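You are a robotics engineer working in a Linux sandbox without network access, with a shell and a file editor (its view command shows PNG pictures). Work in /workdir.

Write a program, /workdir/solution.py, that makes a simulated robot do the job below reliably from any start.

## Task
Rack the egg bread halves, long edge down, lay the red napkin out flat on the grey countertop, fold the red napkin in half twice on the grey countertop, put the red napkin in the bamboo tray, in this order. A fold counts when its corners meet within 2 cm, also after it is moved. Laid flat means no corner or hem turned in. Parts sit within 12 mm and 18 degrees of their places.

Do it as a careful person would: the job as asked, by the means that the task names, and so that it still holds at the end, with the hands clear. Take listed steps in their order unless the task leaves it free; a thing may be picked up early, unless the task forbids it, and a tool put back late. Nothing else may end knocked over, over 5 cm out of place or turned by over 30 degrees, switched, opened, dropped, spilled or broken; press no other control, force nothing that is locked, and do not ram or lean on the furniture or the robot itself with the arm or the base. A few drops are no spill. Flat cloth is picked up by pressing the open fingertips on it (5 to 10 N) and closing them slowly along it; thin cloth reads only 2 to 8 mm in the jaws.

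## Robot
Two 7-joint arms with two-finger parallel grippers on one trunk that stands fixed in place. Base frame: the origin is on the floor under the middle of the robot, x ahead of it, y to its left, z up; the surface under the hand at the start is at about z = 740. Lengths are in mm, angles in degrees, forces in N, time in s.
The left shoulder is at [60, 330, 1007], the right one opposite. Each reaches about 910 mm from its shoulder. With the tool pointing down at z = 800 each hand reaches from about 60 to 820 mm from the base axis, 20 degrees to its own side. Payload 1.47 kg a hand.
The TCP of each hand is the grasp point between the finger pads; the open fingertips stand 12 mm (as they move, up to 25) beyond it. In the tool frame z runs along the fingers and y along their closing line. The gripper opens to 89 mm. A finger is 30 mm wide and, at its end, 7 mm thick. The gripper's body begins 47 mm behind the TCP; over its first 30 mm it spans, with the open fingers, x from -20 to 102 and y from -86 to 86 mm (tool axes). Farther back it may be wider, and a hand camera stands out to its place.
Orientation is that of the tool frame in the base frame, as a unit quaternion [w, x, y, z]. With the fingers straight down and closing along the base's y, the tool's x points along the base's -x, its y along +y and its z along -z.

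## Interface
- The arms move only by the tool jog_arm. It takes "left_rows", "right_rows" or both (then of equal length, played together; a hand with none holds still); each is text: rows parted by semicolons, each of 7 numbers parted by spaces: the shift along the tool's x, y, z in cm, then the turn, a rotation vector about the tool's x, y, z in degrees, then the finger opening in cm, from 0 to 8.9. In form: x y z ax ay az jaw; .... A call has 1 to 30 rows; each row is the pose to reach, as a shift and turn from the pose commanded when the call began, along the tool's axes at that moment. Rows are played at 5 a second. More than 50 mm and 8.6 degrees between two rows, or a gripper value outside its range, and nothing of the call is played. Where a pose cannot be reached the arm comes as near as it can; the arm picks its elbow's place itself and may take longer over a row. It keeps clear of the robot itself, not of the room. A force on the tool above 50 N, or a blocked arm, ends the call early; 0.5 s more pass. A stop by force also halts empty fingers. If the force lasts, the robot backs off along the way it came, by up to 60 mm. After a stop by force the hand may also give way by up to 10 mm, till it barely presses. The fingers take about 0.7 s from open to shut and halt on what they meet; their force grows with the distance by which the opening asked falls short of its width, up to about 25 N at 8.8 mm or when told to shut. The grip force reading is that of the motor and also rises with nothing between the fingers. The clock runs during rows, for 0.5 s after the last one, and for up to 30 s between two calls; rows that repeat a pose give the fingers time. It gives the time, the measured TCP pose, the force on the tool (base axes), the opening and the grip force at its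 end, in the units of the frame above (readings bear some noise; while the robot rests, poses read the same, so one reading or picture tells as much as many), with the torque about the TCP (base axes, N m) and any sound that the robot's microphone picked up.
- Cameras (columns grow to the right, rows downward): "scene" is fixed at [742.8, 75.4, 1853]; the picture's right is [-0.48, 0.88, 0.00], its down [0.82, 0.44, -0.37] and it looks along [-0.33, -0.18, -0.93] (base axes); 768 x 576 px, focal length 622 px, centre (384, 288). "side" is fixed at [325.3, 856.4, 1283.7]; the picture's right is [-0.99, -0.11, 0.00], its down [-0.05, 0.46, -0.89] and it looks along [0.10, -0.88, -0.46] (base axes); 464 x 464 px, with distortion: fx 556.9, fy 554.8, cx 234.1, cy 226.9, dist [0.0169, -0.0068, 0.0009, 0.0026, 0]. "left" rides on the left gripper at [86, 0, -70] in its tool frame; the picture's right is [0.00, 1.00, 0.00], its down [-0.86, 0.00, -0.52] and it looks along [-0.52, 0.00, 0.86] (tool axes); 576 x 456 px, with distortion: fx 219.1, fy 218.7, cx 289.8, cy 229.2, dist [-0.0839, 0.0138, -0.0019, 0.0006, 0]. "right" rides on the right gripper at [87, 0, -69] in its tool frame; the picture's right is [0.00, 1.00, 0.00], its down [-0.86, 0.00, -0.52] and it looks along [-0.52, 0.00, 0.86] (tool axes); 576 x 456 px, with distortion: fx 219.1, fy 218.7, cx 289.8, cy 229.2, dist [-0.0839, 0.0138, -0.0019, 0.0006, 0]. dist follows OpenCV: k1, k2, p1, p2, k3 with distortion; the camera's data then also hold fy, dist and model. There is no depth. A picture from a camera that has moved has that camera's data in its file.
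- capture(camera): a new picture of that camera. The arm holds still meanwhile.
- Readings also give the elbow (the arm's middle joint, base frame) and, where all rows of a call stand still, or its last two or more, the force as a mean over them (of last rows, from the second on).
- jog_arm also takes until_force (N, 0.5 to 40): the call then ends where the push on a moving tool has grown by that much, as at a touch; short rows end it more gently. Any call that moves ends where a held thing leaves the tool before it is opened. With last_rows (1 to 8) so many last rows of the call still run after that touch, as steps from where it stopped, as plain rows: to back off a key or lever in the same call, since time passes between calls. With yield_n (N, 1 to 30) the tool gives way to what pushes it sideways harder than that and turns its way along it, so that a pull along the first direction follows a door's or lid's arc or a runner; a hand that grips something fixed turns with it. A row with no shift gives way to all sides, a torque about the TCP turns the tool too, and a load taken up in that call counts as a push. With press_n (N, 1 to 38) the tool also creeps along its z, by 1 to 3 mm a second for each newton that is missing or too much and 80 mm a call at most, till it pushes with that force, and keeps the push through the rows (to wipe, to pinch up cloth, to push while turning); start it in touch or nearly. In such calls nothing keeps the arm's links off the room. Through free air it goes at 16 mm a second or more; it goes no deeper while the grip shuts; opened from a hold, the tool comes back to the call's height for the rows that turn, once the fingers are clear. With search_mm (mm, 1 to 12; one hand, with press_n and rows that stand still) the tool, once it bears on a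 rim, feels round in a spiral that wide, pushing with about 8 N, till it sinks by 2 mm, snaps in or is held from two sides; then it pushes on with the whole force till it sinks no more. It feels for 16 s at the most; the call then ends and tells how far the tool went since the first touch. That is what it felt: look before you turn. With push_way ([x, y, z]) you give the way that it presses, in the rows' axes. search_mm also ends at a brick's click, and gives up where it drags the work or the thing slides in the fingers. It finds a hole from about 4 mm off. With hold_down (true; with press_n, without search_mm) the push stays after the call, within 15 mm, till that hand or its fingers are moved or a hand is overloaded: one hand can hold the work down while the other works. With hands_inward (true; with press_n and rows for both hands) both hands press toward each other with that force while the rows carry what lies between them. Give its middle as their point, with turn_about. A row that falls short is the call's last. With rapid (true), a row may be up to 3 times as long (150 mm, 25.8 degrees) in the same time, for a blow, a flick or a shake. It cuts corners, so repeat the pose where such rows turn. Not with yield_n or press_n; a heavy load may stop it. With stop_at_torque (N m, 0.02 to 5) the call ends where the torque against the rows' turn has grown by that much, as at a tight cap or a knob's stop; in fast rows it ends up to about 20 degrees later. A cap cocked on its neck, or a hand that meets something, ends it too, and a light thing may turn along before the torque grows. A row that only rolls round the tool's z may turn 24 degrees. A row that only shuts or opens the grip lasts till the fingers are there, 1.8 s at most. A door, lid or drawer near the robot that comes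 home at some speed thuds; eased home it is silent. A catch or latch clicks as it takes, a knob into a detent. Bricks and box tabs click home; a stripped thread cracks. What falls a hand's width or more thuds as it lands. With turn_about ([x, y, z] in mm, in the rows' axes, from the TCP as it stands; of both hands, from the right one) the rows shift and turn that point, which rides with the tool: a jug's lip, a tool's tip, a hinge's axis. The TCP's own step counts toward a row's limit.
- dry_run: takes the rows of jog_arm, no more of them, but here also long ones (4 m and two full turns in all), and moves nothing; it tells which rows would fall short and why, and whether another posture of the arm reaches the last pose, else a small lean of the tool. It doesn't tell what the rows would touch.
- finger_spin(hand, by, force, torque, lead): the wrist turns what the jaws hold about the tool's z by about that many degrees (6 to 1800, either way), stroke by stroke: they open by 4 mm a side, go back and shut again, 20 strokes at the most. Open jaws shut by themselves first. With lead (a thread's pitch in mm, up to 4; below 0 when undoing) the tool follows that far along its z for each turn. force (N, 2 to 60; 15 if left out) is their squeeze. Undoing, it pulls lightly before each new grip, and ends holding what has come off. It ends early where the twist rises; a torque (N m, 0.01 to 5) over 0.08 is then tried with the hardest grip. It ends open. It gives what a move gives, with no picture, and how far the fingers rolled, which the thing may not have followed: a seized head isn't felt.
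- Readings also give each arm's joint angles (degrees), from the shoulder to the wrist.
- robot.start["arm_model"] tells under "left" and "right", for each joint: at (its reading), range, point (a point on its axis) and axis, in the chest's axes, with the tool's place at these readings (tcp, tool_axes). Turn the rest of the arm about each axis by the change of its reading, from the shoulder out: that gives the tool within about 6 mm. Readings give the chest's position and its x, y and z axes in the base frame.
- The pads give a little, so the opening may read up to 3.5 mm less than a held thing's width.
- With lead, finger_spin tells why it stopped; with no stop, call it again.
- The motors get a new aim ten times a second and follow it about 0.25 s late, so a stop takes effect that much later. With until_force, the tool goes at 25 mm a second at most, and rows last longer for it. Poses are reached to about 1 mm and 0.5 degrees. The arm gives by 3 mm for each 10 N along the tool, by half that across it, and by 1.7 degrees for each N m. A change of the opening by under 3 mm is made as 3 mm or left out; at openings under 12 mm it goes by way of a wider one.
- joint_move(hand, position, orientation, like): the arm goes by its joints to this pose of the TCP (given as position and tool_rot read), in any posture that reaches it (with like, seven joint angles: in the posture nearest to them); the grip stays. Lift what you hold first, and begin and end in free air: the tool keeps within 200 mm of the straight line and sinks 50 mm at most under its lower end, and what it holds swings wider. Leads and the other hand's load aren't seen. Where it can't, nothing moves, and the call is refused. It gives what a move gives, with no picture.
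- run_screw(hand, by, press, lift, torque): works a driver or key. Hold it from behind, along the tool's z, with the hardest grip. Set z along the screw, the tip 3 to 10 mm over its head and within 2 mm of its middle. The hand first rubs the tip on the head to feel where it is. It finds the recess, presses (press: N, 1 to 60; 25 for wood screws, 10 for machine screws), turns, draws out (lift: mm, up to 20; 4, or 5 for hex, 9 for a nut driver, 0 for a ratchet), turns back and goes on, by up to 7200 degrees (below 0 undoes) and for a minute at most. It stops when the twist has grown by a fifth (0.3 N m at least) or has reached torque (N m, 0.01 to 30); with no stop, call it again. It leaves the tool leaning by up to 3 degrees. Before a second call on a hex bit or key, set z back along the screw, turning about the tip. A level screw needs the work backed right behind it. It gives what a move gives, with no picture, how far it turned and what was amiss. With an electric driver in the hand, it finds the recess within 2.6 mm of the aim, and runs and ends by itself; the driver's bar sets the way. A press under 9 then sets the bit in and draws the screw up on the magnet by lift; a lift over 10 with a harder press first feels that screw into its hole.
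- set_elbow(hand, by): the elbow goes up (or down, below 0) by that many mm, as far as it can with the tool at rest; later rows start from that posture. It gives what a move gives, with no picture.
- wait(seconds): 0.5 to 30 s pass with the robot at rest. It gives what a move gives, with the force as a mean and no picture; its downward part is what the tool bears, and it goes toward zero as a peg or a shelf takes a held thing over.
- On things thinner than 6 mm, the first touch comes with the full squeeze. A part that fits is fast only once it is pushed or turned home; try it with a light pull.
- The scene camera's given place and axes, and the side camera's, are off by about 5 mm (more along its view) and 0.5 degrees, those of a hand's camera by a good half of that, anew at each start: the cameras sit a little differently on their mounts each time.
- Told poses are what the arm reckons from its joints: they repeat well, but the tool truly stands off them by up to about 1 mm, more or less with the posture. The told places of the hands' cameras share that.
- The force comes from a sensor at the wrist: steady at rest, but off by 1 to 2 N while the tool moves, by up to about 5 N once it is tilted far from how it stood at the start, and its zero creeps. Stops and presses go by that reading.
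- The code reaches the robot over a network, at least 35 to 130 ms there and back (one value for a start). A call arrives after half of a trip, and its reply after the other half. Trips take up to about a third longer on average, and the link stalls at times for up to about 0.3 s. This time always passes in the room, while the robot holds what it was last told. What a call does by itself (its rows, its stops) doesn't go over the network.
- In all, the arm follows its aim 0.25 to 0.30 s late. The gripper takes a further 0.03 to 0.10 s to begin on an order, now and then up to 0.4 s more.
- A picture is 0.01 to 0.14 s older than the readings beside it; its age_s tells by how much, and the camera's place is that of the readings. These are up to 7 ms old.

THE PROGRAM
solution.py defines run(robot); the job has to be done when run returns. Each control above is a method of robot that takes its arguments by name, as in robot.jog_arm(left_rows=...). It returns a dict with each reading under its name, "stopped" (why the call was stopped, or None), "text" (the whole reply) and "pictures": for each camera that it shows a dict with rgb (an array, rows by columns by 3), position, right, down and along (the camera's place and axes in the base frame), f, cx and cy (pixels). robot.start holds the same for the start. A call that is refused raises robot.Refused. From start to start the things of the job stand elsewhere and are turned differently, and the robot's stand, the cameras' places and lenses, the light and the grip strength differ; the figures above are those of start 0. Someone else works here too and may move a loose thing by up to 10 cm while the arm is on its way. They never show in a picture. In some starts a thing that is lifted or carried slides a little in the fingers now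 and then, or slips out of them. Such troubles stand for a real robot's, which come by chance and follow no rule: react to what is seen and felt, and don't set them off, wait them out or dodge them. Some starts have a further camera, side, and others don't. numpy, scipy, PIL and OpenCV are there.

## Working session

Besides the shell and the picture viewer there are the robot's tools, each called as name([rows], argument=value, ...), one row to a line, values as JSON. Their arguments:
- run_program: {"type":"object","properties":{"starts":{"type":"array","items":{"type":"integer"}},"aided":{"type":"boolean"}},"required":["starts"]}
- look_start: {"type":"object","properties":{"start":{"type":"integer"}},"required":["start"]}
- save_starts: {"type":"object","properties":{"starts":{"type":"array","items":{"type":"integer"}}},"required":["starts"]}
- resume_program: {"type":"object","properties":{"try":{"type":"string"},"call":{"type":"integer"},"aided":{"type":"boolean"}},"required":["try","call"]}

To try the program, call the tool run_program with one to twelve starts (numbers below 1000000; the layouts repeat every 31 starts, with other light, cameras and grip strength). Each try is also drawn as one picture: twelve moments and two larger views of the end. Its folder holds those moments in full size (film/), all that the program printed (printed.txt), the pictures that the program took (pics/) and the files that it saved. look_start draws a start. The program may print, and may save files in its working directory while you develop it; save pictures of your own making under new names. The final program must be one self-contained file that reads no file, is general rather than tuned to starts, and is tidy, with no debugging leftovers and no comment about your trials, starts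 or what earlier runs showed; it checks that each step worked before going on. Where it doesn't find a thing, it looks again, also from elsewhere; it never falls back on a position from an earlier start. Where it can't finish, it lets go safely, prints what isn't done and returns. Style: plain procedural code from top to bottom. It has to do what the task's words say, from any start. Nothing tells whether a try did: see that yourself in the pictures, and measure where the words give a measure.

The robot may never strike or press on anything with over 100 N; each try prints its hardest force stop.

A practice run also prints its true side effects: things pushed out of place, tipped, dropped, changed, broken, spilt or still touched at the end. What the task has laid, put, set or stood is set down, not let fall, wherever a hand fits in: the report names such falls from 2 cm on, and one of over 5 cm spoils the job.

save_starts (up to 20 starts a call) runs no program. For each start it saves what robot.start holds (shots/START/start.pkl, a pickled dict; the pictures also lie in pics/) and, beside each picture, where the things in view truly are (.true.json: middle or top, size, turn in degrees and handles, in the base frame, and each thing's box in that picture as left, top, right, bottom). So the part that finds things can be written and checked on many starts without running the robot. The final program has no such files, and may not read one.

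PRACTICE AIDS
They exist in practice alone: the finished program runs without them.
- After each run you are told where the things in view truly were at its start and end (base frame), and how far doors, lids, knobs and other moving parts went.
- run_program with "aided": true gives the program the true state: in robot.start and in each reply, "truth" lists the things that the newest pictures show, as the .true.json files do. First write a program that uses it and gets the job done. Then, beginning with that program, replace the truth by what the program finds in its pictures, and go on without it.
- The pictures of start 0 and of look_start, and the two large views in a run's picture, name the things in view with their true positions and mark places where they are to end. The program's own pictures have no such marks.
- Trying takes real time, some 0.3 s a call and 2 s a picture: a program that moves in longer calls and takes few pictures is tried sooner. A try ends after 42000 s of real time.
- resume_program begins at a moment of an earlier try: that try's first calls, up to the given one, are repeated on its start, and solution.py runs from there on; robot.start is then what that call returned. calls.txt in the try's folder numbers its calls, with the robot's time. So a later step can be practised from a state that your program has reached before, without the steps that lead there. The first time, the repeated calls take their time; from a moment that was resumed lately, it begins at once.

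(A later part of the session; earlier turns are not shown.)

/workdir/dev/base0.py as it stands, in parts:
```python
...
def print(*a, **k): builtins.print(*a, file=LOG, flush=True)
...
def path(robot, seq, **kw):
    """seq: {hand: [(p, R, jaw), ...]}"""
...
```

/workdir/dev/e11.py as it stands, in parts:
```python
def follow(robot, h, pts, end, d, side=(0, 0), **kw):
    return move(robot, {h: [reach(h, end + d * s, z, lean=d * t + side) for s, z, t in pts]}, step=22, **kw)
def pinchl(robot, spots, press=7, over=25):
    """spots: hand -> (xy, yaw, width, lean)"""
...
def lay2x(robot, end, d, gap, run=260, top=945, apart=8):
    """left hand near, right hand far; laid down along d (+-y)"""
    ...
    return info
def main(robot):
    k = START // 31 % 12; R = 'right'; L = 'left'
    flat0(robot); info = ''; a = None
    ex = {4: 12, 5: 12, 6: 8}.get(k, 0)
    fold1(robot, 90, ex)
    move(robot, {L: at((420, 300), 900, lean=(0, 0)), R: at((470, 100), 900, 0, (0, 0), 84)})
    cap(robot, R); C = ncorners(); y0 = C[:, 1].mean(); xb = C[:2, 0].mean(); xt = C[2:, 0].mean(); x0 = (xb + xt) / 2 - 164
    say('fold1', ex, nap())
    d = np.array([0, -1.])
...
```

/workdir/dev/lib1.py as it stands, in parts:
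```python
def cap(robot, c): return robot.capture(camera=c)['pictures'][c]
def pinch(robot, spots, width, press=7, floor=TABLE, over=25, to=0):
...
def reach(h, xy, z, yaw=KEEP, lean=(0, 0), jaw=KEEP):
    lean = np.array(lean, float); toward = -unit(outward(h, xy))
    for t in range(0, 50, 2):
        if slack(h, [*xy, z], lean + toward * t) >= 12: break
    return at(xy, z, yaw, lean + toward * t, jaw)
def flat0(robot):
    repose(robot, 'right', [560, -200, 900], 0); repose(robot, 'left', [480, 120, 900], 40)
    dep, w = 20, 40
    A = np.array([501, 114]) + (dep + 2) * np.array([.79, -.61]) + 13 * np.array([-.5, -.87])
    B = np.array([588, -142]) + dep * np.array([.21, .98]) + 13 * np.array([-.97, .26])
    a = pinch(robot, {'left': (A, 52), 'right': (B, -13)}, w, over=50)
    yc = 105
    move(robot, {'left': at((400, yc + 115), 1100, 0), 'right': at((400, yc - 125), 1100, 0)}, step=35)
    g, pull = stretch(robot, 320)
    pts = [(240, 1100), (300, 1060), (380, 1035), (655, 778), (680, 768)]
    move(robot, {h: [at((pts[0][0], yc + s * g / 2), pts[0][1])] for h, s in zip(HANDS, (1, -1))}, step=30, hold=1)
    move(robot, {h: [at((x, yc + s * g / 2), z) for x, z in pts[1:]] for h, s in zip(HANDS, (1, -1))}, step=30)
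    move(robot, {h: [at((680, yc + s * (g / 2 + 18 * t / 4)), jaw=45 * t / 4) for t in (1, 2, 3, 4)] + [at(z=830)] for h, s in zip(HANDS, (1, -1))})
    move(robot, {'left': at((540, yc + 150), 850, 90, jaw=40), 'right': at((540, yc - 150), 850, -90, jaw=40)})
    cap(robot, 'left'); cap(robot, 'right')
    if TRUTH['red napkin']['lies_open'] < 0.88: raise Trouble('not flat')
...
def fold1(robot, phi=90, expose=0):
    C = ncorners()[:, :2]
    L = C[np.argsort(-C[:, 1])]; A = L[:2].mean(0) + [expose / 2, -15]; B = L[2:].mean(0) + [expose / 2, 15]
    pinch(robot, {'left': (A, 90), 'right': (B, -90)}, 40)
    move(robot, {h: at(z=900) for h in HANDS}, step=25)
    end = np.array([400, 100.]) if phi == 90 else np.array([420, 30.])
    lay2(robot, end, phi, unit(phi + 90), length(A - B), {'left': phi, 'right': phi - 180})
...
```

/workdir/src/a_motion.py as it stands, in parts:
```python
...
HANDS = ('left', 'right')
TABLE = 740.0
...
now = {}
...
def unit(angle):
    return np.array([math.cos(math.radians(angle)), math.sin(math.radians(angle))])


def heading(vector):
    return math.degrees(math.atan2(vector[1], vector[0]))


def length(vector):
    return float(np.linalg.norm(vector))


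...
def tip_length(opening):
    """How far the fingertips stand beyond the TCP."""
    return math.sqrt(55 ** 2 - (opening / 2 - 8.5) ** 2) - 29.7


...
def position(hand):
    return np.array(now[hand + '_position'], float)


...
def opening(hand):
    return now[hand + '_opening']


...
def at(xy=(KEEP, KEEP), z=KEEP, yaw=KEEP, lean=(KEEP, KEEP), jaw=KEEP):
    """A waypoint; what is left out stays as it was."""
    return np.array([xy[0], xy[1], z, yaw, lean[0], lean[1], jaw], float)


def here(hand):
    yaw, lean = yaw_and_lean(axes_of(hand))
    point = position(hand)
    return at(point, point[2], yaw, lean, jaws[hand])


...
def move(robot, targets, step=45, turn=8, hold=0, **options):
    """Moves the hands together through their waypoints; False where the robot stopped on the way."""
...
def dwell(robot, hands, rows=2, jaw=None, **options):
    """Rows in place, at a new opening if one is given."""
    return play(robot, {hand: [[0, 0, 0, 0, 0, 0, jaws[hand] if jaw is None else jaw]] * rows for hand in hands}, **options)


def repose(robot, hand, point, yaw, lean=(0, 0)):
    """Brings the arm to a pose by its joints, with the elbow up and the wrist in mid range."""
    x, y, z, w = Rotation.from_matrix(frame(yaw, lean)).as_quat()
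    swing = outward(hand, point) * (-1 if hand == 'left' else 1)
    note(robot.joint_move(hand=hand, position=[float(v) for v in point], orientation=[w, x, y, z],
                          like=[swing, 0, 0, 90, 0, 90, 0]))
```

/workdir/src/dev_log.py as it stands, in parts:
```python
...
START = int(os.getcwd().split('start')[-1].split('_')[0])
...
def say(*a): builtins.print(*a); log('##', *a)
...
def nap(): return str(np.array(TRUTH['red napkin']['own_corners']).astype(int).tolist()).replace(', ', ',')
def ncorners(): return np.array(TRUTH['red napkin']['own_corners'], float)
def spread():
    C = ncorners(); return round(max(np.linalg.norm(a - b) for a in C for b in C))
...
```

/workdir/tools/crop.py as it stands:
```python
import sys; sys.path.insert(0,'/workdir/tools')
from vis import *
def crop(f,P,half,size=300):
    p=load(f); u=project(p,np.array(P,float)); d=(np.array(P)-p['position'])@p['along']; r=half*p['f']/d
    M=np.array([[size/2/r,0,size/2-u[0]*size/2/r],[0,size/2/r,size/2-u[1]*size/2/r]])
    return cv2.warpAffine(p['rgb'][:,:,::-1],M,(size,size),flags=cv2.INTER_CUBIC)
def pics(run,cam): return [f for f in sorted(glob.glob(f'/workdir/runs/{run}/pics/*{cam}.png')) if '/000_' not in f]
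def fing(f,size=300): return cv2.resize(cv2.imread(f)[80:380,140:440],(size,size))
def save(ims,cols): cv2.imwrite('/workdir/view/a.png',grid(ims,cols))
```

run_program(starts=[0,31,62,93,124,155,186,217,248,279,310,341], aided=true)

```text
start 0: the program ran to its end; ended at 90 s after 48 calls; force stops 0; side effects: none; picture: runs/018_start0/film.png
truly, at the start (base frame, mm): toast rack middle [685.0, -398.0, 761.0], turned -78.0 degrees; egg bread half middle [324.0, -199.0, 748.0], turned 51.0 degrees; egg bread half middle [438.0, -300.0, 748.0], turned 13.0 degrees; egg bread half middle [690.0, -153.0, 748.0], turned -110.0 degrees; egg bread half middle [582.0, -242.0, 748.0], turned -88.0 degrees; red napkin middle [486.0, -54.0, 755.0], its own corners [[443.0, -83.0, 741.0], [381.0, -41.0, 755.0], [501.0, 114.0, 741.0], [588.0, -142.0, 741.0]], 37% lying open; grey countertop top [548.0, 153.0, 740.0], turned 90.0 degrees; napkin tray top [336.0, -463.0, 745.0], turned -91.0 degrees; bamboo tray middle [336.0, -463.0, 755.0], turned -91.0 degrees
truly, at the end (base frame, mm): toast rack middle [685.0, -398.0, 761.0], turned -78.0 degrees; egg bread half middle [324.0, -199.0, 748.0], turned 51.0 degrees; egg bread half middle [438.0, -300.0, 748.0], turned 13.0 degrees; egg bread half middle [690.0, -153.0, 748.0], turned -110.0 degrees; egg bread half middle [582.0, -242.0, 748.0], turned -88.0 degrees; red napkin middle [406.0, 0.0, 744.0], its own corners [[391.0, 108.0, 745.0], [431.0, 94.0, 741.0], [465.0, 105.0, 741.0], [407.0, 95.0, 741.0]], 30% lying open; grey countertop top [548.0, 153.0, 740.0], turned 90.0 degrees; napkin tray top [336.0, -463.0, 745.0], turned -91.0 degrees
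fold1 0 [[556,-71,741],[559,259,741],[561,262,741],[558,-68,744]]
FOLD2 0 [(4.0, 7.8, 4.0, 7.8)] [[408,274,790],[442,265,783],[465,261,798],[418,254,799]] spread 74 [[391,108,745],[431,94,741],[465,105,741],[407,95,741]]

start 31: the program ran to its end; ended at 87 s after 48 calls; force stops 0; side effects: none; picture: runs/018_start31/film.png
truly, at the start (base frame, mm): toast rack middle [685.0, -398.0, 761.0], turned -78.0 degrees; egg bread half middle [324.0, -199.0, 748.0], turned 51.0 degrees; egg bread half middle [438.0, -300.0, 748.0], turned 13.0 degrees; egg bread half middle [690.0, -153.0, 748.0], turned -110.0 degrees; egg bread half middle [582.0, -242.0, 748.0], turned -88.0 degrees; red napkin middle [486.0, -54.0, 755.0], its own corners [[443.0, -83.0, 741.0], [381.0, -41.0, 755.0], [501.0, 114.0, 741.0], [588.0, -142.0, 741.0]], 37% lying open; grey countertop top [548.0, 153.0, 740.0], turned 90.0 degrees; napkin tray top [336.0, -463.0, 745.0], turned -91.0 degrees; bamboo tray middle [336.0, -463.0, 755.0], turned -91.0 degrees
truly, at the end (base frame, mm): toast rack middle [685.0, -398.0, 761.0], turned -78.0 degrees; egg bread half middle [324.0, -199.0, 748.0], turned 51.0 degrees; egg bread half middle [438.0, -300.0, 748.0], turned 13.0 degrees; egg bread half middle [690.0, -153.0, 748.0], turned -110.0 degrees; egg bread half middle [582.0, -242.0, 748.0], turned -88.0 degrees; red napkin middle [401.0, -17.0, 748.0], its own corners [[399.0, 83.0, 741.0], [377.0, 112.0, 741.0], [443.0, 74.0, 755.0], [419.0, 41.0, 741.0]], 27% lying open; grey countertop top [548.0, 153.0, 740.0], turned 90.0 degrees; napkin tray top [336.0, -463.0, 745.0], turned -91.0 degrees
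fold1 0 [[557,-74,741],[558,258,741],[592,242,741],[553,-86,744]]
FOLD2 1 [(6.3, 8.1, 3.3, 21.5)] [[409,241,811],[381,255,787],[431,255,824],[415,231,819]] spread 82 [[399,83,741],[377,112,741],[443,74,755],[419,41,741]]

start 62: the program ran to its end; ended at 87 s after 48 calls; force stops 0; side effects: none; picture: runs/018_start62/film.png
truly, at the start (base frame, mm): toast rack middle [685.0, -398.0, 761.0], turned -78.0 degrees; egg bread half middle [324.0, -199.0, 748.0], turned 51.0 degrees; egg bread half middle [438.0, -300.0, 748.0], turned 13.0 degrees; egg bread half middle [690.0, -153.0, 748.0], turned -110.0 degrees; egg bread half middle [582.0, -242.0, 748.0], turned -88.0 degrees; red napkin middle [486.0, -54.0, 755.0], its own corners [[443.0, -83.0, 741.0], [381.0, -41.0, 755.0], [501.0, 114.0, 741.0], [588.0, -142.0, 741.0]], 37% lying open; grey countertop top [548.0, 153.0, 740.0], turned 90.0 degrees; napkin tray top [336.0, -463.0, 745.0], turned -91.0 degrees; bamboo tray middle [336.0, -463.0, 755.0], turned -91.0 degrees
truly, at the end (base frame, mm): toast rack middle [685.0, -398.0, 761.0], turned -78.0 degrees; egg bread half middle [324.0, -199.0, 748.0], turned 51.0 degrees; egg bread half middle [438.0, -300.0, 748.0], turned 13.0 degrees; egg bread half middle [690.0, -153.0, 748.0], turned -110.0 degrees; egg bread half middle [582.0, -242.0, 748.0], turned -88.0 degrees; red napkin middle [411.0, -24.0, 749.0], its own corners [[407.0, 85.0, 743.0], [478.0, 68.0, 741.0], [478.0, 65.0, 742.0], [425.0, 53.0, 741.0]], 25% lying open; grey countertop top [548.0, 153.0, 740.0], turned 90.0 degrees; napkin tray top [336.0, -463.0, 745.0], turned -91.0 degrees
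fold1 0 [[557,-75,741],[559,258,741],[561,260,741],[559,-69,744]]
FOLD2 2 [(6.7, 4.0, 2.9, 27.1)] [[404,245,803],[458,270,816],[450,277,820],[424,226,815]] spread 74 [[407,85,743],[478,68,741],[478,65,742],[425,53,741]]

start 93: the program ran to its end; ended at 86 s after 48 calls; force stops 0; side effects: none; picture: runs/018_start93/film.png
truly, at the start (base frame, mm): toast rack middle [686.0, -397.0, 761.0], turned -78.0 degrees; egg bread half middle [324.0, -199.0, 748.0], turned 51.0 degrees; egg bread half middle [438.0, -300.0, 748.0], turned 13.0 degrees; egg bread half middle [690.0, -152.0, 748.0], turned -110.0 degrees; egg bread half middle [582.0, -242.0, 748.0], turned -88.0 degrees; red napkin middle [486.0, -53.0, 755.0], its own corners [[443.0, -82.0, 741.0], [381.0, -41.0, 755.0], [501.0, 114.0, 741.0], [589.0, -141.0, 741.0]], 37% lying open; grey countertop top [548.0, 153.0, 740.0], turned 90.0 degrees; napkin tray top [336.0, -463.0, 745.0], turned -91.0 degrees; bamboo tray middle [336.0, -463.0, 755.0], turned -91.0 degrees
truly, at the end (base frame, mm): toast rack middle [686.0, -397.0, 761.0], turned -78.0 degrees; egg bread half middle [324.0, -199.0, 748.0], turned 51.0 degrees; egg bread half middle [438.0, -300.0, 748.0], turned 13.0 degrees; egg bread half middle [690.0, -152.0, 748.0], turned -110.0 degrees; egg bread half middle [582.0, -242.0, 748.0], turned -88.0 degrees; red napkin middle [396.0, -16.0, 746.0], its own corners [[371.0, 109.0, 743.0], [402.0, 97.0, 741.0], [416.0, 93.0, 741.0], [422.0, 64.0, 741.0]], 27% lying open; grey countertop top [548.0, 153.0, 740.0], turned 90.0 degrees; napkin tray top [336.0, -463.0, 745.0], turned -91.0 degrees
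fold1 0 [[558,-73,741],[559,261,741],[560,264,741],[559,-67,744]]
FOLD2 3 [(4.8, 5.5, 4.3, 3.8)] [[394,248,776],[432,257,796],[443,269,806],[417,215,804]] spread 68 [[371,109,743],[402,97,741],[416,93,741],[422,64,741]]

start 124: the program ran to its end; ended at 93 s after 53 calls; force stops 0; side effects: none; picture: runs/018_start124/film.png
truly, at the start (base frame, mm): toast rack middle [685.0, -398.0, 761.0], turned -78.0 degrees; egg bread half middle [324.0, -199.0, 748.0], turned 51.0 degrees; egg bread half middle [438.0, -300.0, 748.0], turned 13.0 degrees; egg bread half middle [690.0, -153.0, 748.0], turned -110.0 degrees; egg bread half middle [582.0, -242.0, 748.0], turned -88.0 degrees; red napkin middle [486.0, -54.0, 755.0], its own corners [[443.0, -83.0, 741.0], [381.0, -41.0, 755.0], [501.0, 114.0, 741.0], [588.0, -142.0, 741.0]], 37% lying open; grey countertop top [548.0, 153.0, 740.0], turned 90.0 degrees; napkin tray top [336.0, -463.0, 745.0], turned -91.0 degrees; bamboo tray middle [336.0, -463.0, 755.0], turned -91.0 degrees
truly, at the end (base frame, mm): toast rack middle [685.0, -398.0, 761.0], turned -78.0 degrees; egg bread half middle [324.0, -199.0, 748.0], turned 51.0 degrees; egg bread half middle [438.0, -300.0, 748.0], turned 13.0 degrees; egg bread half middle [690.0, -153.0, 748.0], turned -110.0 degrees; egg bread half middle [582.0, -242.0, 748.0], turned -88.0 degrees; red napkin middle [390.0, 4.0, 746.0], its own corners [[409.0, 24.0, 741.0], [416.0, 109.0, 741.0], [413.0, 106.0, 742.0], [387.0, 8.0, 741.0]], 25% lying open; grey countertop top [548.0, 153.0, 740.0], turned 90.0 degrees; napkin tray top [336.0, -463.0, 745.0], turned -91.0 degrees
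fold1 12 [[559,-68,741],[558,263,741],[560,264,746],[559,-67,745]]
FOLD2 4 [4.3, 0.0] [[407,102,741],[409,159,741],[411,158,741],[407,101,741]] spread 105 [[409,24,741],[416,109,741],[413,106,742],[387,8,741]]

start 155: the program ran to its end; ended at 98 s after 53 calls; force stops 0; side effects: none; picture: runs/018_start155/film.png
truly, at the start (base frame, mm): toast rack middle [686.0, -397.0, 761.0], turned -78.0 degrees; egg bread half middle [324.0, -199.0, 748.0], turned 51.0 degrees; egg bread half middle [438.0, -300.0, 748.0], turned 13.0 degrees; egg bread half middle [690.0, -152.0, 748.0], turned -110.0 degrees; egg bread half middle [582.0, -242.0, 748.0], turned -88.0 degrees; red napkin middle [486.0, -53.0, 755.0], its own corners [[443.0, -82.0, 741.0], [381.0, -41.0, 755.0], [501.0, 114.0, 741.0], [589.0, -141.0, 741.0]], 37% lying open; grey countertop top [548.0, 153.0, 740.0], turned 90.0 degrees; napkin tray top [336.0, -463.0, 745.0], turned -91.0 degrees; bamboo tray middle [336.0, -463.0, 755.0], turned -91.0 degrees
truly, at the end (base frame, mm): toast rack middle [686.0, -397.0, 761.0], turned -78.0 degrees; egg bread half middle [324.0, -199.0, 748.0], turned 51.0 degrees; egg bread half middle [438.0, -300.0, 748.0], turned 13.0 degrees; egg bread half middle [690.0, -152.0, 748.0], turned -110.0 degrees; egg bread half middle [582.0, -242.0, 748.0], turned -88.0 degrees; red napkin middle [386.0, 3.0, 748.0], its own corners [[425.0, 98.0, 741.0], [412.0, 113.0, 744.0], [372.0, 108.0, 752.0], [429.0, 89.0, 741.0]], 26% lying open; grey countertop top [548.0, 153.0, 740.0], turned 90.0 degrees; napkin tray top [336.0, -463.0, 745.0], turned -91.0 degrees
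fold1 12 [[558,-73,741],[559,259,741],[560,263,741],[558,-71,744]]
FOLD2 5 [2.4, 0.0] [[413,109,741],[393,161,741],[399,156,741],[416,109,741]] spread 61 [[425,98,741],[412,113,744],[372,108,752],[429,89,741]]

start 186: the program ran to its end; ended at 94 s after 53 calls; force stops 0; side effects: none; picture: runs/018_start186/film.png
truly, at the start (base frame, mm): toast rack middle [686.0, -397.0, 761.0], turned -78.0 degrees; egg bread half middle [324.0, -199.0, 748.0], turned 51.0 degrees; egg bread half middle [438.0, -300.0, 748.0], turned 13.0 degrees; egg bread half middle [690.0, -152.0, 748.0], turned -110.0 degrees; egg bread half middle [582.0, -242.0, 748.0], turned -88.0 degrees; red napkin middle [486.0, -53.0, 755.0], its own corners [[443.0, -82.0, 741.0], [381.0, -41.0, 755.0], [501.0, 114.0, 741.0], [589.0, -141.0, 741.0]], 37% lying open; grey countertop top [548.0, 153.0, 740.0], turned 90.0 degrees; napkin tray top [336.0, -463.0, 745.0], turned -91.0 degrees; bamboo tray middle [336.0, -463.0, 755.0], turned -91.0 degrees
truly, at the end (base frame, mm): toast rack middle [686.0, -397.0, 761.0], turned -78.0 degrees; egg bread half middle [324.0, -199.0, 748.0], turned 51.0 degrees; egg bread half middle [438.0, -300.0, 748.0], turned 13.0 degrees; egg bread half middle [690.0, -152.0, 748.0], turned -110.0 degrees; egg bread half middle [582.0, -242.0, 748.0], turned -88.0 degrees; red napkin middle [427.0, -13.0, 744.0], its own corners [[505.0, 67.0, 741.0], [502.0, 70.0, 741.0], [506.0, 69.0, 742.0], [519.0, 40.0, 741.0]], 27% lying open; grey countertop top [548.0, 153.0, 740.0], turned 90.0 degrees; napkin tray top [336.0, -463.0, 745.0], turned -91.0 degrees
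fold1 8 [[559,-73,741],[561,258,741],[564,263,741],[559,-69,744]]
FOLD2 6 [4.7, 3.1] [[503,182,769],[503,185,770],[507,188,773],[518,168,792]] spread 34 [[505,67,741],[502,70,741],[506,69,742],[519,40,741]]

start 217: the program ran to its end; ended at 95 s after 53 calls; force stops 0; side effects: none; picture: runs/018_start217/film.png
truly, at the start (base frame, mm): toast rack middle [685.0, -398.0, 761.0], turned -78.0 degrees; egg bread half middle [324.0, -199.0, 748.0], turned 51.0 degrees; egg bread half middle [438.0, -300.0, 748.0], turned 13.0 degrees; egg bread half middle [690.0, -153.0, 748.0], turned -110.0 degrees; egg bread half middle [582.0, -242.0, 748.0], turned -88.0 degrees; red napkin middle [486.0, -54.0, 755.0], its own corners [[443.0, -83.0, 741.0], [381.0, -41.0, 755.0], [501.0, 114.0, 741.0], [588.0, -142.0, 741.0]], 37% lying open; grey countertop top [548.0, 153.0, 740.0], turned 90.0 degrees; napkin tray top [336.0, -463.0, 745.0], turned -91.0 degrees; bamboo tray middle [336.0, -463.0, 755.0], turned -91.0 degrees
truly, at the end (base frame, mm): toast rack middle [685.0, -398.0, 761.0], turned -78.0 degrees; egg bread half middle [324.0, -199.0, 748.0], turned 51.0 degrees; egg bread half middle [438.0, -300.0, 748.0], turned 13.0 degrees; egg bread half middle [690.0, -153.0, 748.0], turned -110.0 degrees; egg bread half middle [582.0, -242.0, 748.0], turned -88.0 degrees; red napkin middle [414.0, -6.0, 745.0], its own corners [[387.0, 117.0, 741.0], [366.0, 113.0, 741.0], [523.0, 57.0, 744.0], [518.0, 65.0, 748.0]], 33% lying open; grey countertop top [548.0, 153.0, 740.0], turned 90.0 degrees; napkin tray top [336.0, -463.0, 745.0], turned -91.0 degrees
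fold1 0 [[559,-65,741],[542,266,741],[577,258,741],[558,-73,744]]
FOLD2 7 [4.4, 12.7] [[392,126,741],[397,208,741],[520,186,784],[501,185,771]] spread 167 [[387,117,741],[366,113,741],[523,57,744],[518,65,748]]

start 248: the program ran to its end; ended at 105 s after 61 calls; force stops 0; side effects: none; picture: runs/018_start248/film.png
truly, at the start (base frame, mm): toast rack middle [685.0, -398.0, 761.0], turned -78.0 degrees; egg bread half middle [324.0, -199.0, 748.0], turned 51.0 degrees; egg bread half middle [438.0, -300.0, 748.0], turned 13.0 degrees; egg bread half middle [690.0, -153.0, 748.0], turned -110.0 degrees; egg bread half middle [582.0, -242.0, 748.0], turned -88.0 degrees; red napkin middle [486.0, -54.0, 755.0], its own corners [[443.0, -83.0, 741.0], [381.0, -41.0, 755.0], [501.0, 114.0, 741.0], [588.0, -142.0, 741.0]], 37% lying open; grey countertop top [548.0, 153.0, 740.0], turned 90.0 degrees; napkin tray top [336.0, -463.0, 745.0], turned -91.0 degrees; bamboo tray middle [336.0, -463.0, 755.0], turned -91.0 degrees
truly, at the end (base frame, mm): toast rack middle [685.0, -398.0, 761.0], turned -78.0 degrees; egg bread half middle [324.0, -199.0, 748.0], turned 51.0 degrees; egg bread half middle [438.0, -300.0, 748.0], turned 13.0 degrees; egg bread half middle [690.0, -153.0, 748.0], turned -110.0 degrees; egg bread half middle [582.0, -242.0, 748.0], turned -88.0 degrees; red napkin middle [448.0, -27.0, 743.0], its own corners [[535.0, 47.0, 741.0], [531.0, 49.0, 741.0], [546.0, 22.0, 741.0], [532.0, 25.0, 741.0]], 27% lying open; grey countertop top [548.0, 153.0, 740.0], turned 90.0 degrees; napkin tray top [336.0, -463.0, 745.0], turned -91.0 degrees
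fold1 0 [[559,-72,741],[556,260,741],[559,262,742],[560,-68,744]]
FOLD2 8 [2.8, 3.1] [[540,-63,741],[538,250,741],[539,251,742],[541,-59,744]][[523,151,786],[521,151,786],[539,171,812],[524,146,808]] spread 31 [[535,47,741],[531,49,741],[546,22,741],[532,25,741]]

start 279: the program ran to its end; ended at 105 s after 61 calls; force stops 0; side effects: none; picture: runs/018_start279/film.png
truly, at the start (base frame, mm): toast rack middle [686.0, -397.0, 761.0], turned -78.0 degrees; egg bread half middle [324.0, -199.0, 748.0], turned 51.0 degrees; egg bread half middle [438.0, -300.0, 748.0], turned 13.0 degrees; egg bread half middle [690.0, -152.0, 748.0], turned -110.0 degrees; egg bread half middle [582.0, -242.0, 748.0], turned -88.0 degrees; red napkin middle [486.0, -53.0, 755.0], its own corners [[443.0, -82.0, 741.0], [381.0, -41.0, 755.0], [501.0, 114.0, 741.0], [589.0, -141.0, 741.0]], 37% lying open; grey countertop top [548.0, 153.0, 740.0], turned 90.0 degrees; napkin tray top [336.0, -463.0, 745.0], turned -91.0 degrees; bamboo tray middle [336.0, -463.0, 755.0], turned -91.0 degrees
truly, at the end (base frame, mm): toast rack middle [686.0, -397.0, 761.0], turned -78.0 degrees; egg bread half middle [324.0, -199.0, 748.0], turned 51.0 degrees; egg bread half middle [438.0, -300.0, 748.0], turned 13.0 degrees; egg bread half middle [690.0, -152.0, 748.0], turned -110.0 degrees; egg bread half middle [582.0, -242.0, 748.0], turned -88.0 degrees; red napkin middle [459.0, -50.0, 749.0], its own corners [[537.0, 2.0, 741.0], [543.0, 32.0, 741.0], [558.0, 8.0, 741.0], [518.0, -8.0, 741.0]], 26% lying open; grey countertop top [548.0, 153.0, 740.0], turned 90.0 degrees; napkin tray top [336.0, -463.0, 745.0], turned -91.0 degrees
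fold1 0 [[559,-68,741],[542,264,741],[576,250,743],[556,-79,743]]
FOLD2 9 [2.0, 2.8] [[520,-41,741],[487,238,741],[523,231,743],[513,-49,743]][[531,160,823],[538,159,812],[534,188,831],[508,143,825]] spread 47 [[537,2,741],[543,32,741],[558,8,741],[518,-8,741]]

start 310: the program ran to its end; ended at 105 s after 61 calls; force stops 0; side effects: none; picture: runs/018_start310/film.png
truly, at the start (base frame, mm): toast rack middle [685.0, -398.0, 761.0], turned -78.0 degrees; egg bread half middle [324.0, -199.0, 748.0], turned 51.0 degrees; egg bread half middle [438.0, -300.0, 748.0], turned 13.0 degrees; egg bread half middle [690.0, -153.0, 748.0], turned -110.0 degrees; egg bread half middle [582.0, -242.0, 748.0], turned -88.0 degrees; red napkin middle [486.0, -54.0, 755.0], its own corners [[443.0, -83.0, 741.0], [381.0, -41.0, 755.0], [501.0, 114.0, 741.0], [588.0, -142.0, 741.0]], 37% lying open; grey countertop top [548.0, 153.0, 740.0], turned 90.0 degrees; napkin tray top [336.0, -463.0, 745.0], turned -91.0 degrees; bamboo tray middle [336.0, -463.0, 755.0], turned -91.0 degrees
truly, at the end (base frame, mm): toast rack middle [685.0, -398.0, 761.0], turned -78.0 degrees; egg bread half middle [324.0, -199.0, 748.0], turned 51.0 degrees; egg bread half middle [438.0, -300.0, 748.0], turned 13.0 degrees; egg bread half middle [690.0, -153.0, 748.0], turned -110.0 degrees; egg bread half middle [582.0, -242.0, 748.0], turned -88.0 degrees; red napkin middle [464.0, -24.0, 748.0], its own corners [[566.0, 26.0, 741.0], [528.0, 48.0, 742.0], [573.0, 11.0, 745.0], [546.0, 36.0, 741.0]], 26% lying open; grey countertop top [548.0, 153.0, 740.0], turned 90.0 degrees; napkin tray top [336.0, -463.0, 745.0], turned -91.0 degrees
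fold1 0 [[558,-66,741],[542,265,741],[576,253,741],[554,-78,744]]
FOLD2 10 [0.0, 3.2] [[564,-70,741],[522,257,741],[558,250,741],[559,-82,743]][[557,173,807],[522,170,788],[560,184,820],[538,163,791]] spread 58 [[566,26,741],[528,48,742],[573,11,745],[546,36,741]]

start 341: the program ran to its end; ended at 41 s after 17 calls; force stops 0; side effects: none; picture: runs/018_start341/film.png
truly, at the start (base frame, mm): toast rack middle [685.0, -398.0, 761.0], turned -78.0 degrees; egg bread half middle [324.0, -199.0, 748.0], turned 51.0 degrees; egg bread half middle [438.0, -300.0, 748.0], turned 13.0 degrees; egg bread half middle [690.0, -153.0, 748.0], turned -110.0 degrees; egg bread half middle [582.0, -242.0, 748.0], turned -88.0 degrees; red napkin middle [486.0, -54.0, 755.0], its own corners [[443.0, -83.0, 741.0], [381.0, -41.0, 755.0], [501.0, 114.0, 741.0], [588.0, -142.0, 741.0]], 37% lying open; grey countertop top [548.0, 153.0, 740.0], turned 90.0 degrees; napkin tray top [336.0, -463.0, 745.0], turned -91.0 degrees; bamboo tray middle [336.0, -463.0, 755.0], turned -91.0 degrees
truly, at the end (base frame, mm): toast rack middle [685.0, -398.0, 761.0], turned -78.0 degrees; egg bread half middle [324.0, -199.0, 748.0], turned 51.0 degrees; egg bread half middle [438.0, -300.0, 748.0], turned 13.0 degrees; egg bread half middle [690.0, -153.0, 748.0], turned -110.0 degrees; egg bread half middle [582.0, -242.0, 748.0], turned -88.0 degrees; red napkin middle [491.0, -51.0, 751.0], its own corners [[422.0, -70.0, 743.0], [466.0, -83.0, 740.0], [422.0, -60.0, 741.0], [680.0, -74.0, 741.0]], 36% lying open; grey countertop top [548.0, 153.0, 740.0], turned 90.0 degrees; napkin tray top [336.0, -463.0, 745.0], turned -91.0 degrees
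EXC Trouble('not flat') [('run', 234), ('main', 322), ('flat0', 277)]
```

```bash
cd /workdir; for s in 0 31 217 279 310; do echo == $s; sed -n '15,31p' runs/018_start$s/log.txt | grep -E "^(16|20|21|24|26|28|30) " | cut -c1-190; done; echo; for s in 0 31 62 93 124 155 186 217; do grep -E "^(30) " runs/017_start$s/log.txt | cut -c1-190; done
```

```text
== 0
16 261s t=None cap cap camera=right nap [[367,-55,750],[380,275,741],[708,258,741],[694,-42,741]] 0.95
20 298s t=42.9 pinch jog press_n=7 |l [545,251,766] y89 l-0,0 F[0.0,0.3,7.2] j2.0/25.2 q7=77 |r [532,-32,766] y-91 l-0,0 F[-0.2,0.0,7.3] j2.0/24.6 q7=103
21 318s t=44.6 pinch jog  |l [543,252,766] y89 l0,0 F[0.2,0.1,0.6] j2.0/24.8 q7=77 |r [530,-34,766] y-91 l0,0 F[0.4,0.5,2.3] j2.0/25.2 q7=103
24 362s t=None cap cap camera=side nap [[642,-71,776],[643,258,769],[647,259,771],[659,-67,772]] 0.11
26 415s t=None cap cap camera=side nap [[556,-71,741],[559,259,741],[560,262,741],[557,-68,744]] 0.5
28 454s t=57.3 lay2 jog  |l [370,243,820] y90 l-25,0 F[0.0,0.7,0.2] j18.0/0.1 q7=23 |r [370,-43,820] y-90 l-25,0 F[-0.2,-0.2,-0.3] j18.0/0.0 q7=137
30 466s t=None cap cap camera=right nap [[556,-71,741],[559,259,741],[561,262,741],[558,-68,744]] 0.52
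== 31
16 269s t=None cap cap camera=right nap [[365,-45,750],[388,284,741],[703,271,741],[693,-40,741]] 0.95
20 307s t=43.8 pinch jog press_n=7 |l [547,262,766] y89 l-0,-0 F[0.7,0.4,6.4] j2.1/2.2 q7=76 |r [531,-26,766] y-91 l-0,-0 F[-0.5,-0.7,8.8] j3.6/2.6 q7=102
21 324s t=45.4 pinch jog  |l [546,263,766] y89 l-0,-0 F[0.8,0.3,2.6] j1.5/2.4 q7=76 |r [529,-28,766] y-90 l-0,-0 F[-0.3,0.7,2.7] j2.1/21.9 q7=102
24 373s t=None cap cap camera=side nap [[640,-72,774],[640,254,770],[658,239,741],[655,-80,774]] 0.1
26 423s t=None cap cap camera=side nap [[557,-73,741],[558,258,741],[592,242,741],[553,-85,744]] 0.52
28 452s t=57.3 lay2 jog  |l [369,245,821] y90 l-25,0 F[0.3,0.3,0.3] j18.3/0.0 q7=22 |r [369,-46,820] y-90 l-25,-0 F[-0.4,0.9,0.9] j18.0/0.0 q7=134
30 461s t=None cap cap camera=right nap [[557,-74,741],[558,258,741],[592,242,741],[553,-86,744]] 0.52
== 217
16 272s t=None cap cap camera=right nap [[367,-52,750],[382,278,741],[687,270,741],[693,-51,741]] 0.93
20 308s t=42.3 pinch jog press_n=7 |l [536,259,766] y89 l-0,0 F[-0.5,-0.1,7.3] j2.1/26.5 q7=76 |r [532,-35,766] y-91 l-0,-0 F[1.3,0.7,7.0] j2.1/27.5 q7=103
21 326s t=44.0 pinch jog  |l [535,259,766] y89 l0,0 F[-0.4,0.2,1.0] j2.1/27.0 q7=76 |r [530,-35,766] y-91 l-0,-0 F[0.9,0.3,2.5] j2.1/27.2 q7=103
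24 367s t=None cap cap camera=side nap [[640,-66,774],[650,266,786],[652,255,754],[661,-72,775]] 0.1
26 417s t=None cap cap camera=side nap [[559,-65,741],[542,266,741],[577,258,741],[557,-73,744]] 0.51
28 454s t=56.6 lay2 jog  |l [370,248,821] y90 l-25,-0 F[0.5,-0.1,-0.1] j18.1/0.0 q7=22 |r [369,-47,820] y-90 l-25,-0 F[-0.3,0.3,-0.1] j18.1/0.1 q7=136
30 466s t=None cap cap camera=right nap [[559,-65,741],[542,266,741],[577,258,741],[558,-73,744]] 0.52
== 279
16 276s t=None cap cap camera=right nap [[365,-46,752],[387,281,741],[695,266,741],[692,-42,741]] 0.95
20 314s t=42.5 pinch jog press_n=7 |l [542,258,766] y89 l-0,0 F[-1.3,-0.4,6.1] j2.0/28.2 q7=78 |r [530,-28,766] y-91 l-0,0 F[0.3,-0.4,7.5] j3.6/3.8 q7=104
21 333s t=44.1 pinch jog  |l [540,259,766] y89 l0,0 F[0.0,-0.2,0.9] j2.0/27.9 q7=78 |r [528,-29,766] y-91 l0,0 F[0.3,-0.6,2.5] j2.0/27.8 q7=104
24 375s t=None cap cap camera=side nap [[643,-67,772],[651,263,786],[660,251,756],[652,-76,774]] 0.09
26 425s t=None cap cap camera=side nap [[559,-68,741],[542,264,741],[575,250,744],[556,-79,743]] 0.51
28 460s t=56.4 lay2 jog  |l [370,243,820] y90 l-25,0 F[0.1,-0.3,0.2] j18.0/0.2 q7=22 |r [369,-44,820] y-90 l-25,0 F[0.2,-0.9,-0.5] j18.0/0.0 q7=137
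30 471s t=None cap cap camera=right nap [[559,-68,741],[542,264,741],[576,250,743],[556,-79,743]] 0.52
== 310
16 266s t=None cap cap camera=right nap [[367,-47,753],[382,280,741],[689,270,741],[690,-42,741]] 0.94
20 306s t=44.8 pinch jog press_n=7 |l [538,259,766] y89 l-0,0 F[-0.8,0.1,7.2] j2.3/4.9 q7=77 |r [530,-29,766] y-91 l-0,0 F[0.0,-0.3,7.9] j2.3/4.9 q7=104
21 324s t=46.4 pinch jog  |l [535,260,766] y89 l-0,0 F[0.2,-0.1,0.5] j2.3/4.7 q7=77 |r [528,-29,766] y-91 l-0,0 F[0.6,-0.1,2.7] j2.3/4.8 q7=104
24 369s t=None cap cap camera=side nap [[648,-66,770],[651,264,785],[647,254,755],[659,-74,772]] 0.09
26 420s t=None cap cap camera=side nap [[558,-66,741],[542,265,741],[576,253,741],[554,-78,744]] 0.51
28 452s t=58.3 lay2 jog  |l [370,244,820] y90 l-25,0 F[0.3,-0.4,0.7] j18.5/0.0 q7=23 |r [369,-45,819] y-90 l-25,-0 F[0.1,-0.2,-0.1] j18.5/0.0 q7=135
30 461s t=None cap cap camera=right nap [[558,-66,741],[542,265,741],[576,253,741],[554,-78,744]] 0.52

30 550s t=None cap cap camera=right nap [[560,-72,741],[559,260,741],[559,263,741],[562,-70,744]] 0.5
30 501s t=None cap cap camera=right nap [[559,-69,741],[558,264,741],[560,267,746],[560,-65,744]] 0.51
30 492s t=None cap cap camera=right nap [[558,-69,741],[559,263,741],[562,266,745],[559,-66,744]] 0.52
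30 472s t=None cap cap camera=right nap [[557,-71,741],[558,262,741],[559,266,741],[560,-65,744]] 0.52
30 504s t=None cap cap camera=right nap [[559,-62,741],[540,269,741],[576,253,741],[557,-74,743]] 0.53
30 504s t=None cap cap camera=right nap [[560,-68,741],[560,264,741],[558,267,741],[562,-64,744]] 0.5
30 513s t=None cap cap camera=right nap [[559,-72,741],[560,260,741],[561,265,741],[559,-68,744]] 0.51
30 502s t=None cap cap camera=right nap [[558,-70,741],[560,263,741],[561,266,747],[558,-66,745]] 0.51
```

```bash
cd /workdir; grep -n "cap " runs/018_start248/log.txt | cut -c1-140; ls runs/018_start248/pics | tr '\n' ' '; python3 - <<'E'
import sys; sys.path.insert(0,'tools')
from crop import *
ims=[]
for r in ('018_start248','018_start279'):
    S=pics(r,'side'); R=pics(r,'right'); print(S,R)
E
```

```text
15:15 276s t=None cap cap camera=left nap [[365,-51,750],[380,277,741],[705,259,741],[691,-39,741]] 0.94
16:16 278s t=None cap cap camera=right nap [[365,-51,750],[380,277,741],[705,259,741],[691,-39,741]] 0.94
24:24 381s t=None cap cap camera=side nap [[636,-70,774],[639,257,769],[641,259,771],[653,-67,771]] 0.11
26:26 441s t=None cap cap camera=side nap [[559,-72,741],[556,261,741],[559,262,742],[560,-68,744]] 0.5
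30:30 485s t=None cap cap camera=right nap [[559,-72,741],[556,260,741],[559,262,742],[560,-68,744]] 0.51
40:39 594s t=None cap cap camera=right nap [[540,-63,741],[538,250,741],[539,251,742],[541,-59,744]] 0.46
41:40 597s t=None cap cap camera=side nap [[540,-63,741],[538,250,741],[539,251,742],[541,-59,744]] 0.46
47:46 738s t=None cap cap camera=right nap [[556,-32,741],[565,215,741],[573,201,741],[560,-17,743]] 0.39
48:47 741s t=None cap cap camera=left nap [[556,-32,741],[565,215,741],[573,201,741],[560,-17,743]] 0.39
50:49 768s t=None cap cap camera=side nap [[574,95,747],[567,93,743],[579,102,767],[562,76,763]] 0.12
52:51 798s t=None cap cap camera=side nap [[524,159,786],[522,160,786],[540,173,813],[524,152,807]] 0.08
53:52 801s t=None cap cap camera=right nap [[523,151,786],[521,151,786],[539,171,812],[524,146,808]] 0.08
55:54 866s t=None cap cap camera=side nap [[535,45,741],[531,48,741],[545,20,741],[531,24,741]] 0.24
59:58 896s t=None cap cap camera=side nap [[535,47,741],[531,49,741],[546,22,741],[532,25,741]] 0.27
61:60 900s t=None cap cap camera=side nap [[535,47,741],[531,49,741],[546,22,741],[532,25,741]] 0.27
62:61 901s t=None cap cap camera=right nap [[535,47,741],[531,49,741],[546,22,741],[532,25,741]] 0.27
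000_left.json 000_left.png 000_right.json 000_right.png 000_scene.json 000_scene.png 000_side.json 000_side.png 020_left.json 020_left.png 021_right.json 021_right.png 031_side.json 031_side.png 033_side.json 033_side.png 039_right.json 039_right.png 050_right.json 050_right.png 051_side.json 051_side.png 059_right.json 059_right.png 060_left.json 060_left.png 062_side.json 062_side.png 065_side.json 065_side.png 066_right.json 066_right.png 068_side.json 068_side.png 073_side.json 073_side.png 076_side.json 076_side.png 077_right.json 077_right.png ['/workdir/runs/018_start248/pics/031_side.png', '/workdir/runs/018_start248/pics/033_side.png', '/workdir/runs/018_start248/pics/051_side.png', '/workdir/runs/018_start248/pics/062_side.png', '/workdir/runs/018_start248/pics/065_side.png', '/workdir/runs/018_start248/pics/068_side.png', '/workdir/runs/018_start248/pics/073_side.png', '/workdir/runs/018_start248/pics/076_side.png'] ['/workdir/runs/018_start248/pics/021_right.png', '/workdir/runs/018_start248/pics/039_right.png', '/workdir/runs/018_start248/pics/050_right.png', '/workdir/runs/018_start248/pics/059_right.png', '/workdir/runs/018_start248/pics/066_right.png', '/workdir/runs/018_start248/pics/077_right.png']
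['/workdir/runs/018_start279/pics/031_side.png', '/workdir/runs/018_start279/pics/033_side.png', '/workdir/runs/018_start279/pics/051_side.png', '/workdir/runs/018_start279/pics/062_side.png', '/workdir/runs/018_start279/pics/065_side.png', '/workdir/runs/018_start279/pics/068_side.png', '/workdir/runs/018_start279/pics/073_side.png', '/workdir/runs/018_start279/pics/076_side.png'] ['/workdir/runs/018_start279/pics/021_right.png', '/workdir/runs/018_start279/pics/039_right.png', '/workdir/runs/018_start279/pics/050_right.png', '/workdir/runs/018_start279/pics/059_right.png', '/workdir/runs/018_start279/pics/066_right.png', '/workdir/runs/018_start279/pics/077_right.png']
```

```bash
cd /workdir; python3 - <<'E'
import sys; sys.path.insert(0,'tools')
from crop import *
ims=[]
for r in ('018_start248','018_start279'):
    S=pics(r,'side'); R=pics(r,'right')
    ims+=[cv2.resize(cv2.imread(R[2]),(480,380)), cv2.resize(cv2.imread(R[3]),(480,380)), crop(S[2],(470,100,780),200,380)]
save(ims,3)
E
```

```text
(no output)
```

View /workdir/view/a.png

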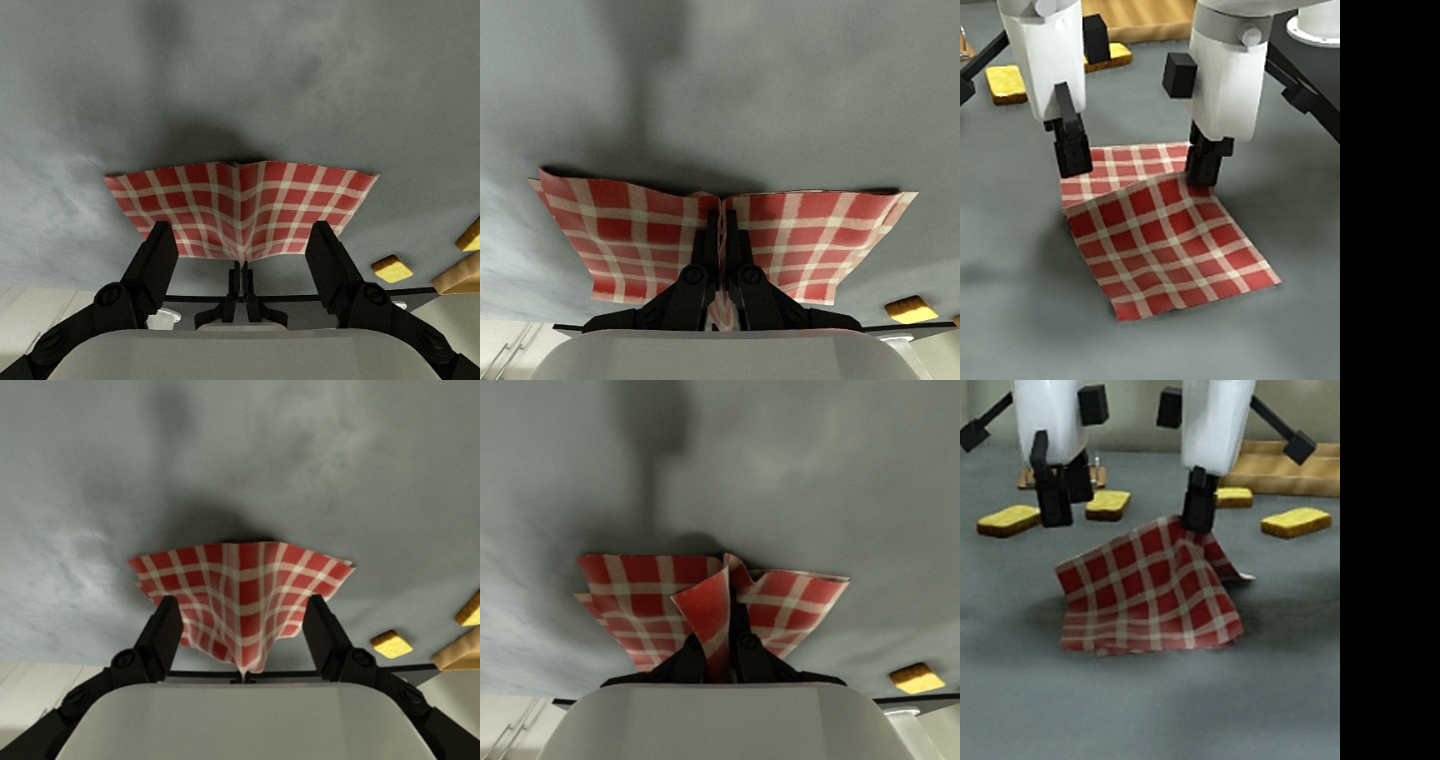

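```bash
cd /workdir; python3 - <<'E'
s=open('dev/lib1.py').read()
s=s.replace("""L = C[np.argsort(-C[:, 1])]; A = L[:2].mean(0) + [expose / 2, -15]; B = L[2:].mean(0) + [expose / 2, 15]
    pinch(""","""v = unit(heading(C[1] - C[0]) - 90); A = C[1] + v * 164.5 + [expose / 2, -15]; B = C[0] + v * 163.5 + [expose / 2, 15]
    A[1] = (C[1, 1] + C[2, 1]) / 2 - 14; B[1] = (C[0, 1] + C[3, 1]) / 2 + 12
    pinch(""")
s=s.replace("""    yc = 105
""","""    for h, p, y in (('left', A, 52), ('right', B, -13)):
        if opening(h) < 1: say('retry'); pinch(robot, {h: (p, y)}, w)
    yc = 105
""")
open('dev/lib1.py','w').write(s)
s=open('dev/e11.py').read()
head=s[:s.index('def main')]
open('dev/lib2.py','w').write(head+'''
def clamp(robot, h, p, yaw, w, hover, lean=(0, 0), over=60):
    c = math.cos(math.radians(length(lean))); z = TABLE + hover + 15 * math.sin(math.radians(length(lean)))
    move(robot, {h: [at(p, z + over + 20, yaw, lean, w)]})
    move(robot, {h: [at(p, z + tip_length(w) * c)]}, step=25, hold=1)
    cap(robot, h)
    move(robot, {h: [at(z=z + tip_length(v) * c, jaw=v) for v in np.linspace(w, 0, int(w / 7))[1:]]}, hold=3)
    return [opening(h), now[h + '_grasp_force']]
def pinchr(robot, spots, **kw):
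    a = pinchl(robot, spots, **kw)
    for h in spots:
        if opening(h) < 1: a += pinchl(robot, {h: spots[h]}, **kw)
    return a
''')
E
cat > dev/e12.py <<'E'
def main(robot):
    k = START // 31 % 12; R = 'right'; L = 'left'
    flat0(robot); info = ''; a = None
    fold1(robot, 90, 0)
    move(robot, {L: at((420, 300), 900, lean=(0, 0)), R: at((470, 100), 900, 0, (0, 0), 84)})
    cap(robot, R); C = ncorners(); y0 = C[:, 1].mean(); xb = C[:, 0].mean(); x0 = xb - 164
    say('fold1', nap())
    d = np.array([0, -1.]); Z = np.zeros(2)
    if k < 6:
        s, w, hover, zm, lean = [(130, 70, 3, 800, 8), (110, 70, 3, 800, 14), (130, 50, -3, 800, 8), (130, 60, 5, 815, 8), (140, 40, -5, 800, 8), (110, 60, 5, 790, 25)][k]
        repose(robot, L, [x0 - 20, y0 + 60, 900], -150)
        move(robot, {R: at((xb + 30, y0), 850, 0, (8, 0)), L: at((x0, y0), 850, -180, (0, 0))})
        a = pinchr(robot, {L: (np.array([x0 + 18, y0]), -180, 50, Z)})
        move(robot, {L: at(z=zm, lean=(-lean, 0))}, step=15, hold=1)
        lr = np.array([8. if k != 1 else 14, 0]); P = np.array([x0 + s, y0])
        if hover > 0: a += clamp(robot, R, P, 0, w, hover, lr)
        else: a += pinchl(robot, {R: (P, 0, w, lr)}, over=60, press=-hover)
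        cap(robot, R); info = nap()
        gap = length((position(L) - position(R))[:2]); mid = (position(L) + position(R)) / 2
        move(robot, {R: at(z=position(L)[2] - 8)}, step=15)
        move(robot, {L: at(z=900), R: at(z=892)}, step=22)
        cap(robot, 'side')
        info += lay2x(robot, np.array([430, -90.]), d, gap, apart=8 if gap > 105 else 14)
        move(robot, {L: at((300, 300), 950, -90, (0, 0))})
    elif k < 10:
        repose(robot, L, [300, 560, 950], 0)
        w0, up, down, s, w, hover = [(60, 800, 780, 82, 60, 3), (84, 790, 790, 82, 70, 3), (60, 800, 780, 70, 60, 8), (84, 790, 790, 82, 50, -3)][k - 6]
        a = pinchr(robot, {R: (np.array([x0 + 18, y0]), 0, w0, Z)})
        move(robot, {R: [at(z=up), at(z=down), at(jaw=30), at(jaw=30), at(jaw=30), at(z=840)]}, step=15)
        P = np.array([x0 + s, y0])
        if hover > 0: a += clamp(robot, R, P, 0, w, hover)
        else: a += pinchl(robot, {R: (P, 0, w, Z)}, over=60, press=-hover)
        cap(robot, R); info = nap(); end = np.array([P[0] - 40, -70])
        move(robot, {R: [at(z=870), reach(R, end - 260 * d, 930)]}, step=22, hold=2)
        cap(robot, 'side'); cap(robot, R); info += nap()
        follow(robot, R, [(-215, 890, 0), (-130, 868, 0), (-25, 785, 22), (0, 777, 22)], end, d)
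        cap(robot, 'side')
        dwell(robot, [R], 2, jaw=26)
        move(robot, {R: reach(R, end + 45 * d, 820, lean=here(R)[4:6])}, step=15)
    else:
        repose(robot, L, [x0 - 20, y0 + 100, 900], -150)
        ye = y0 + 165 - (32 if k == 10 else 17); yl, yr = (-180, 0) if k == 10 else (-90, 90)
        if k == 10:
            move(robot, {R: at((xb, ye), 850, yr, (0, 0)), L: at((x0, ye), 850, yl, (-12, 0))})
            a = pinchl(robot, {L: (np.array([x0 + 14, ye]), yl, 60, np.array([-12., 0])), R: (np.array([xb - 16, ye]), yr, 60, Z)})
        else:
            move(robot, {R: at((xb, ye), 850, 45, (0, 0)), L: at((x0, ye), 850, -180, (-12, 0))})
            a = pinchl(robot, {L: (np.array([x0 + 14, ye - 5]), -180, 40, np.array([-12., 0])), R: (np.array([xb - 20, ye - 3]), -45, 50, Z)})
        cap(robot, R); cap(robot, L)
        P = {h: position(h) for h in HANDS}
        arc = lambda h, ts: [at((P[h][0], y0 + 140 * math.cos(t)), 772 + 120 * math.sin(t)) for t in ts]
        ts = np.linspace(0, 3.1, 13)[1:]
        move(robot, {h: arc(h, ts[:6]) for h in HANDS}); cap(robot, 'side'); cap(robot, R); info = nap()
        move(robot, {h: arc(h, ts[6:]) for h in HANDS}); cap(robot, 'side')
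        dwell(robot, HANDS, 2, jaw=26)
        move(robot, {h: at(position(h)[:2] + [0, -25], 830) for h in HANDS}, step=15)
        move(robot, {L: at((300, 300), 950, -90, (0, 0))})
    cap(robot, 'side'); c = np.array(TRUTH['red napkin']['centre'][:2])
    move(robot, {R: at(c + [10, 0], 900, 0, (0, 0), 84)})
    cap(robot, 'side'); cap(robot, R)
    say('FOLD2', k, a, info, 'spread', spread(), nap())
E
cat src/a_motion.py src/dev_log.py dev/lib1.py dev/lib2.py dev/e12.py > solution.py; python3 -c "import ast;ast.parse(open('solution.py').read())"
```

```text
(no output)
```

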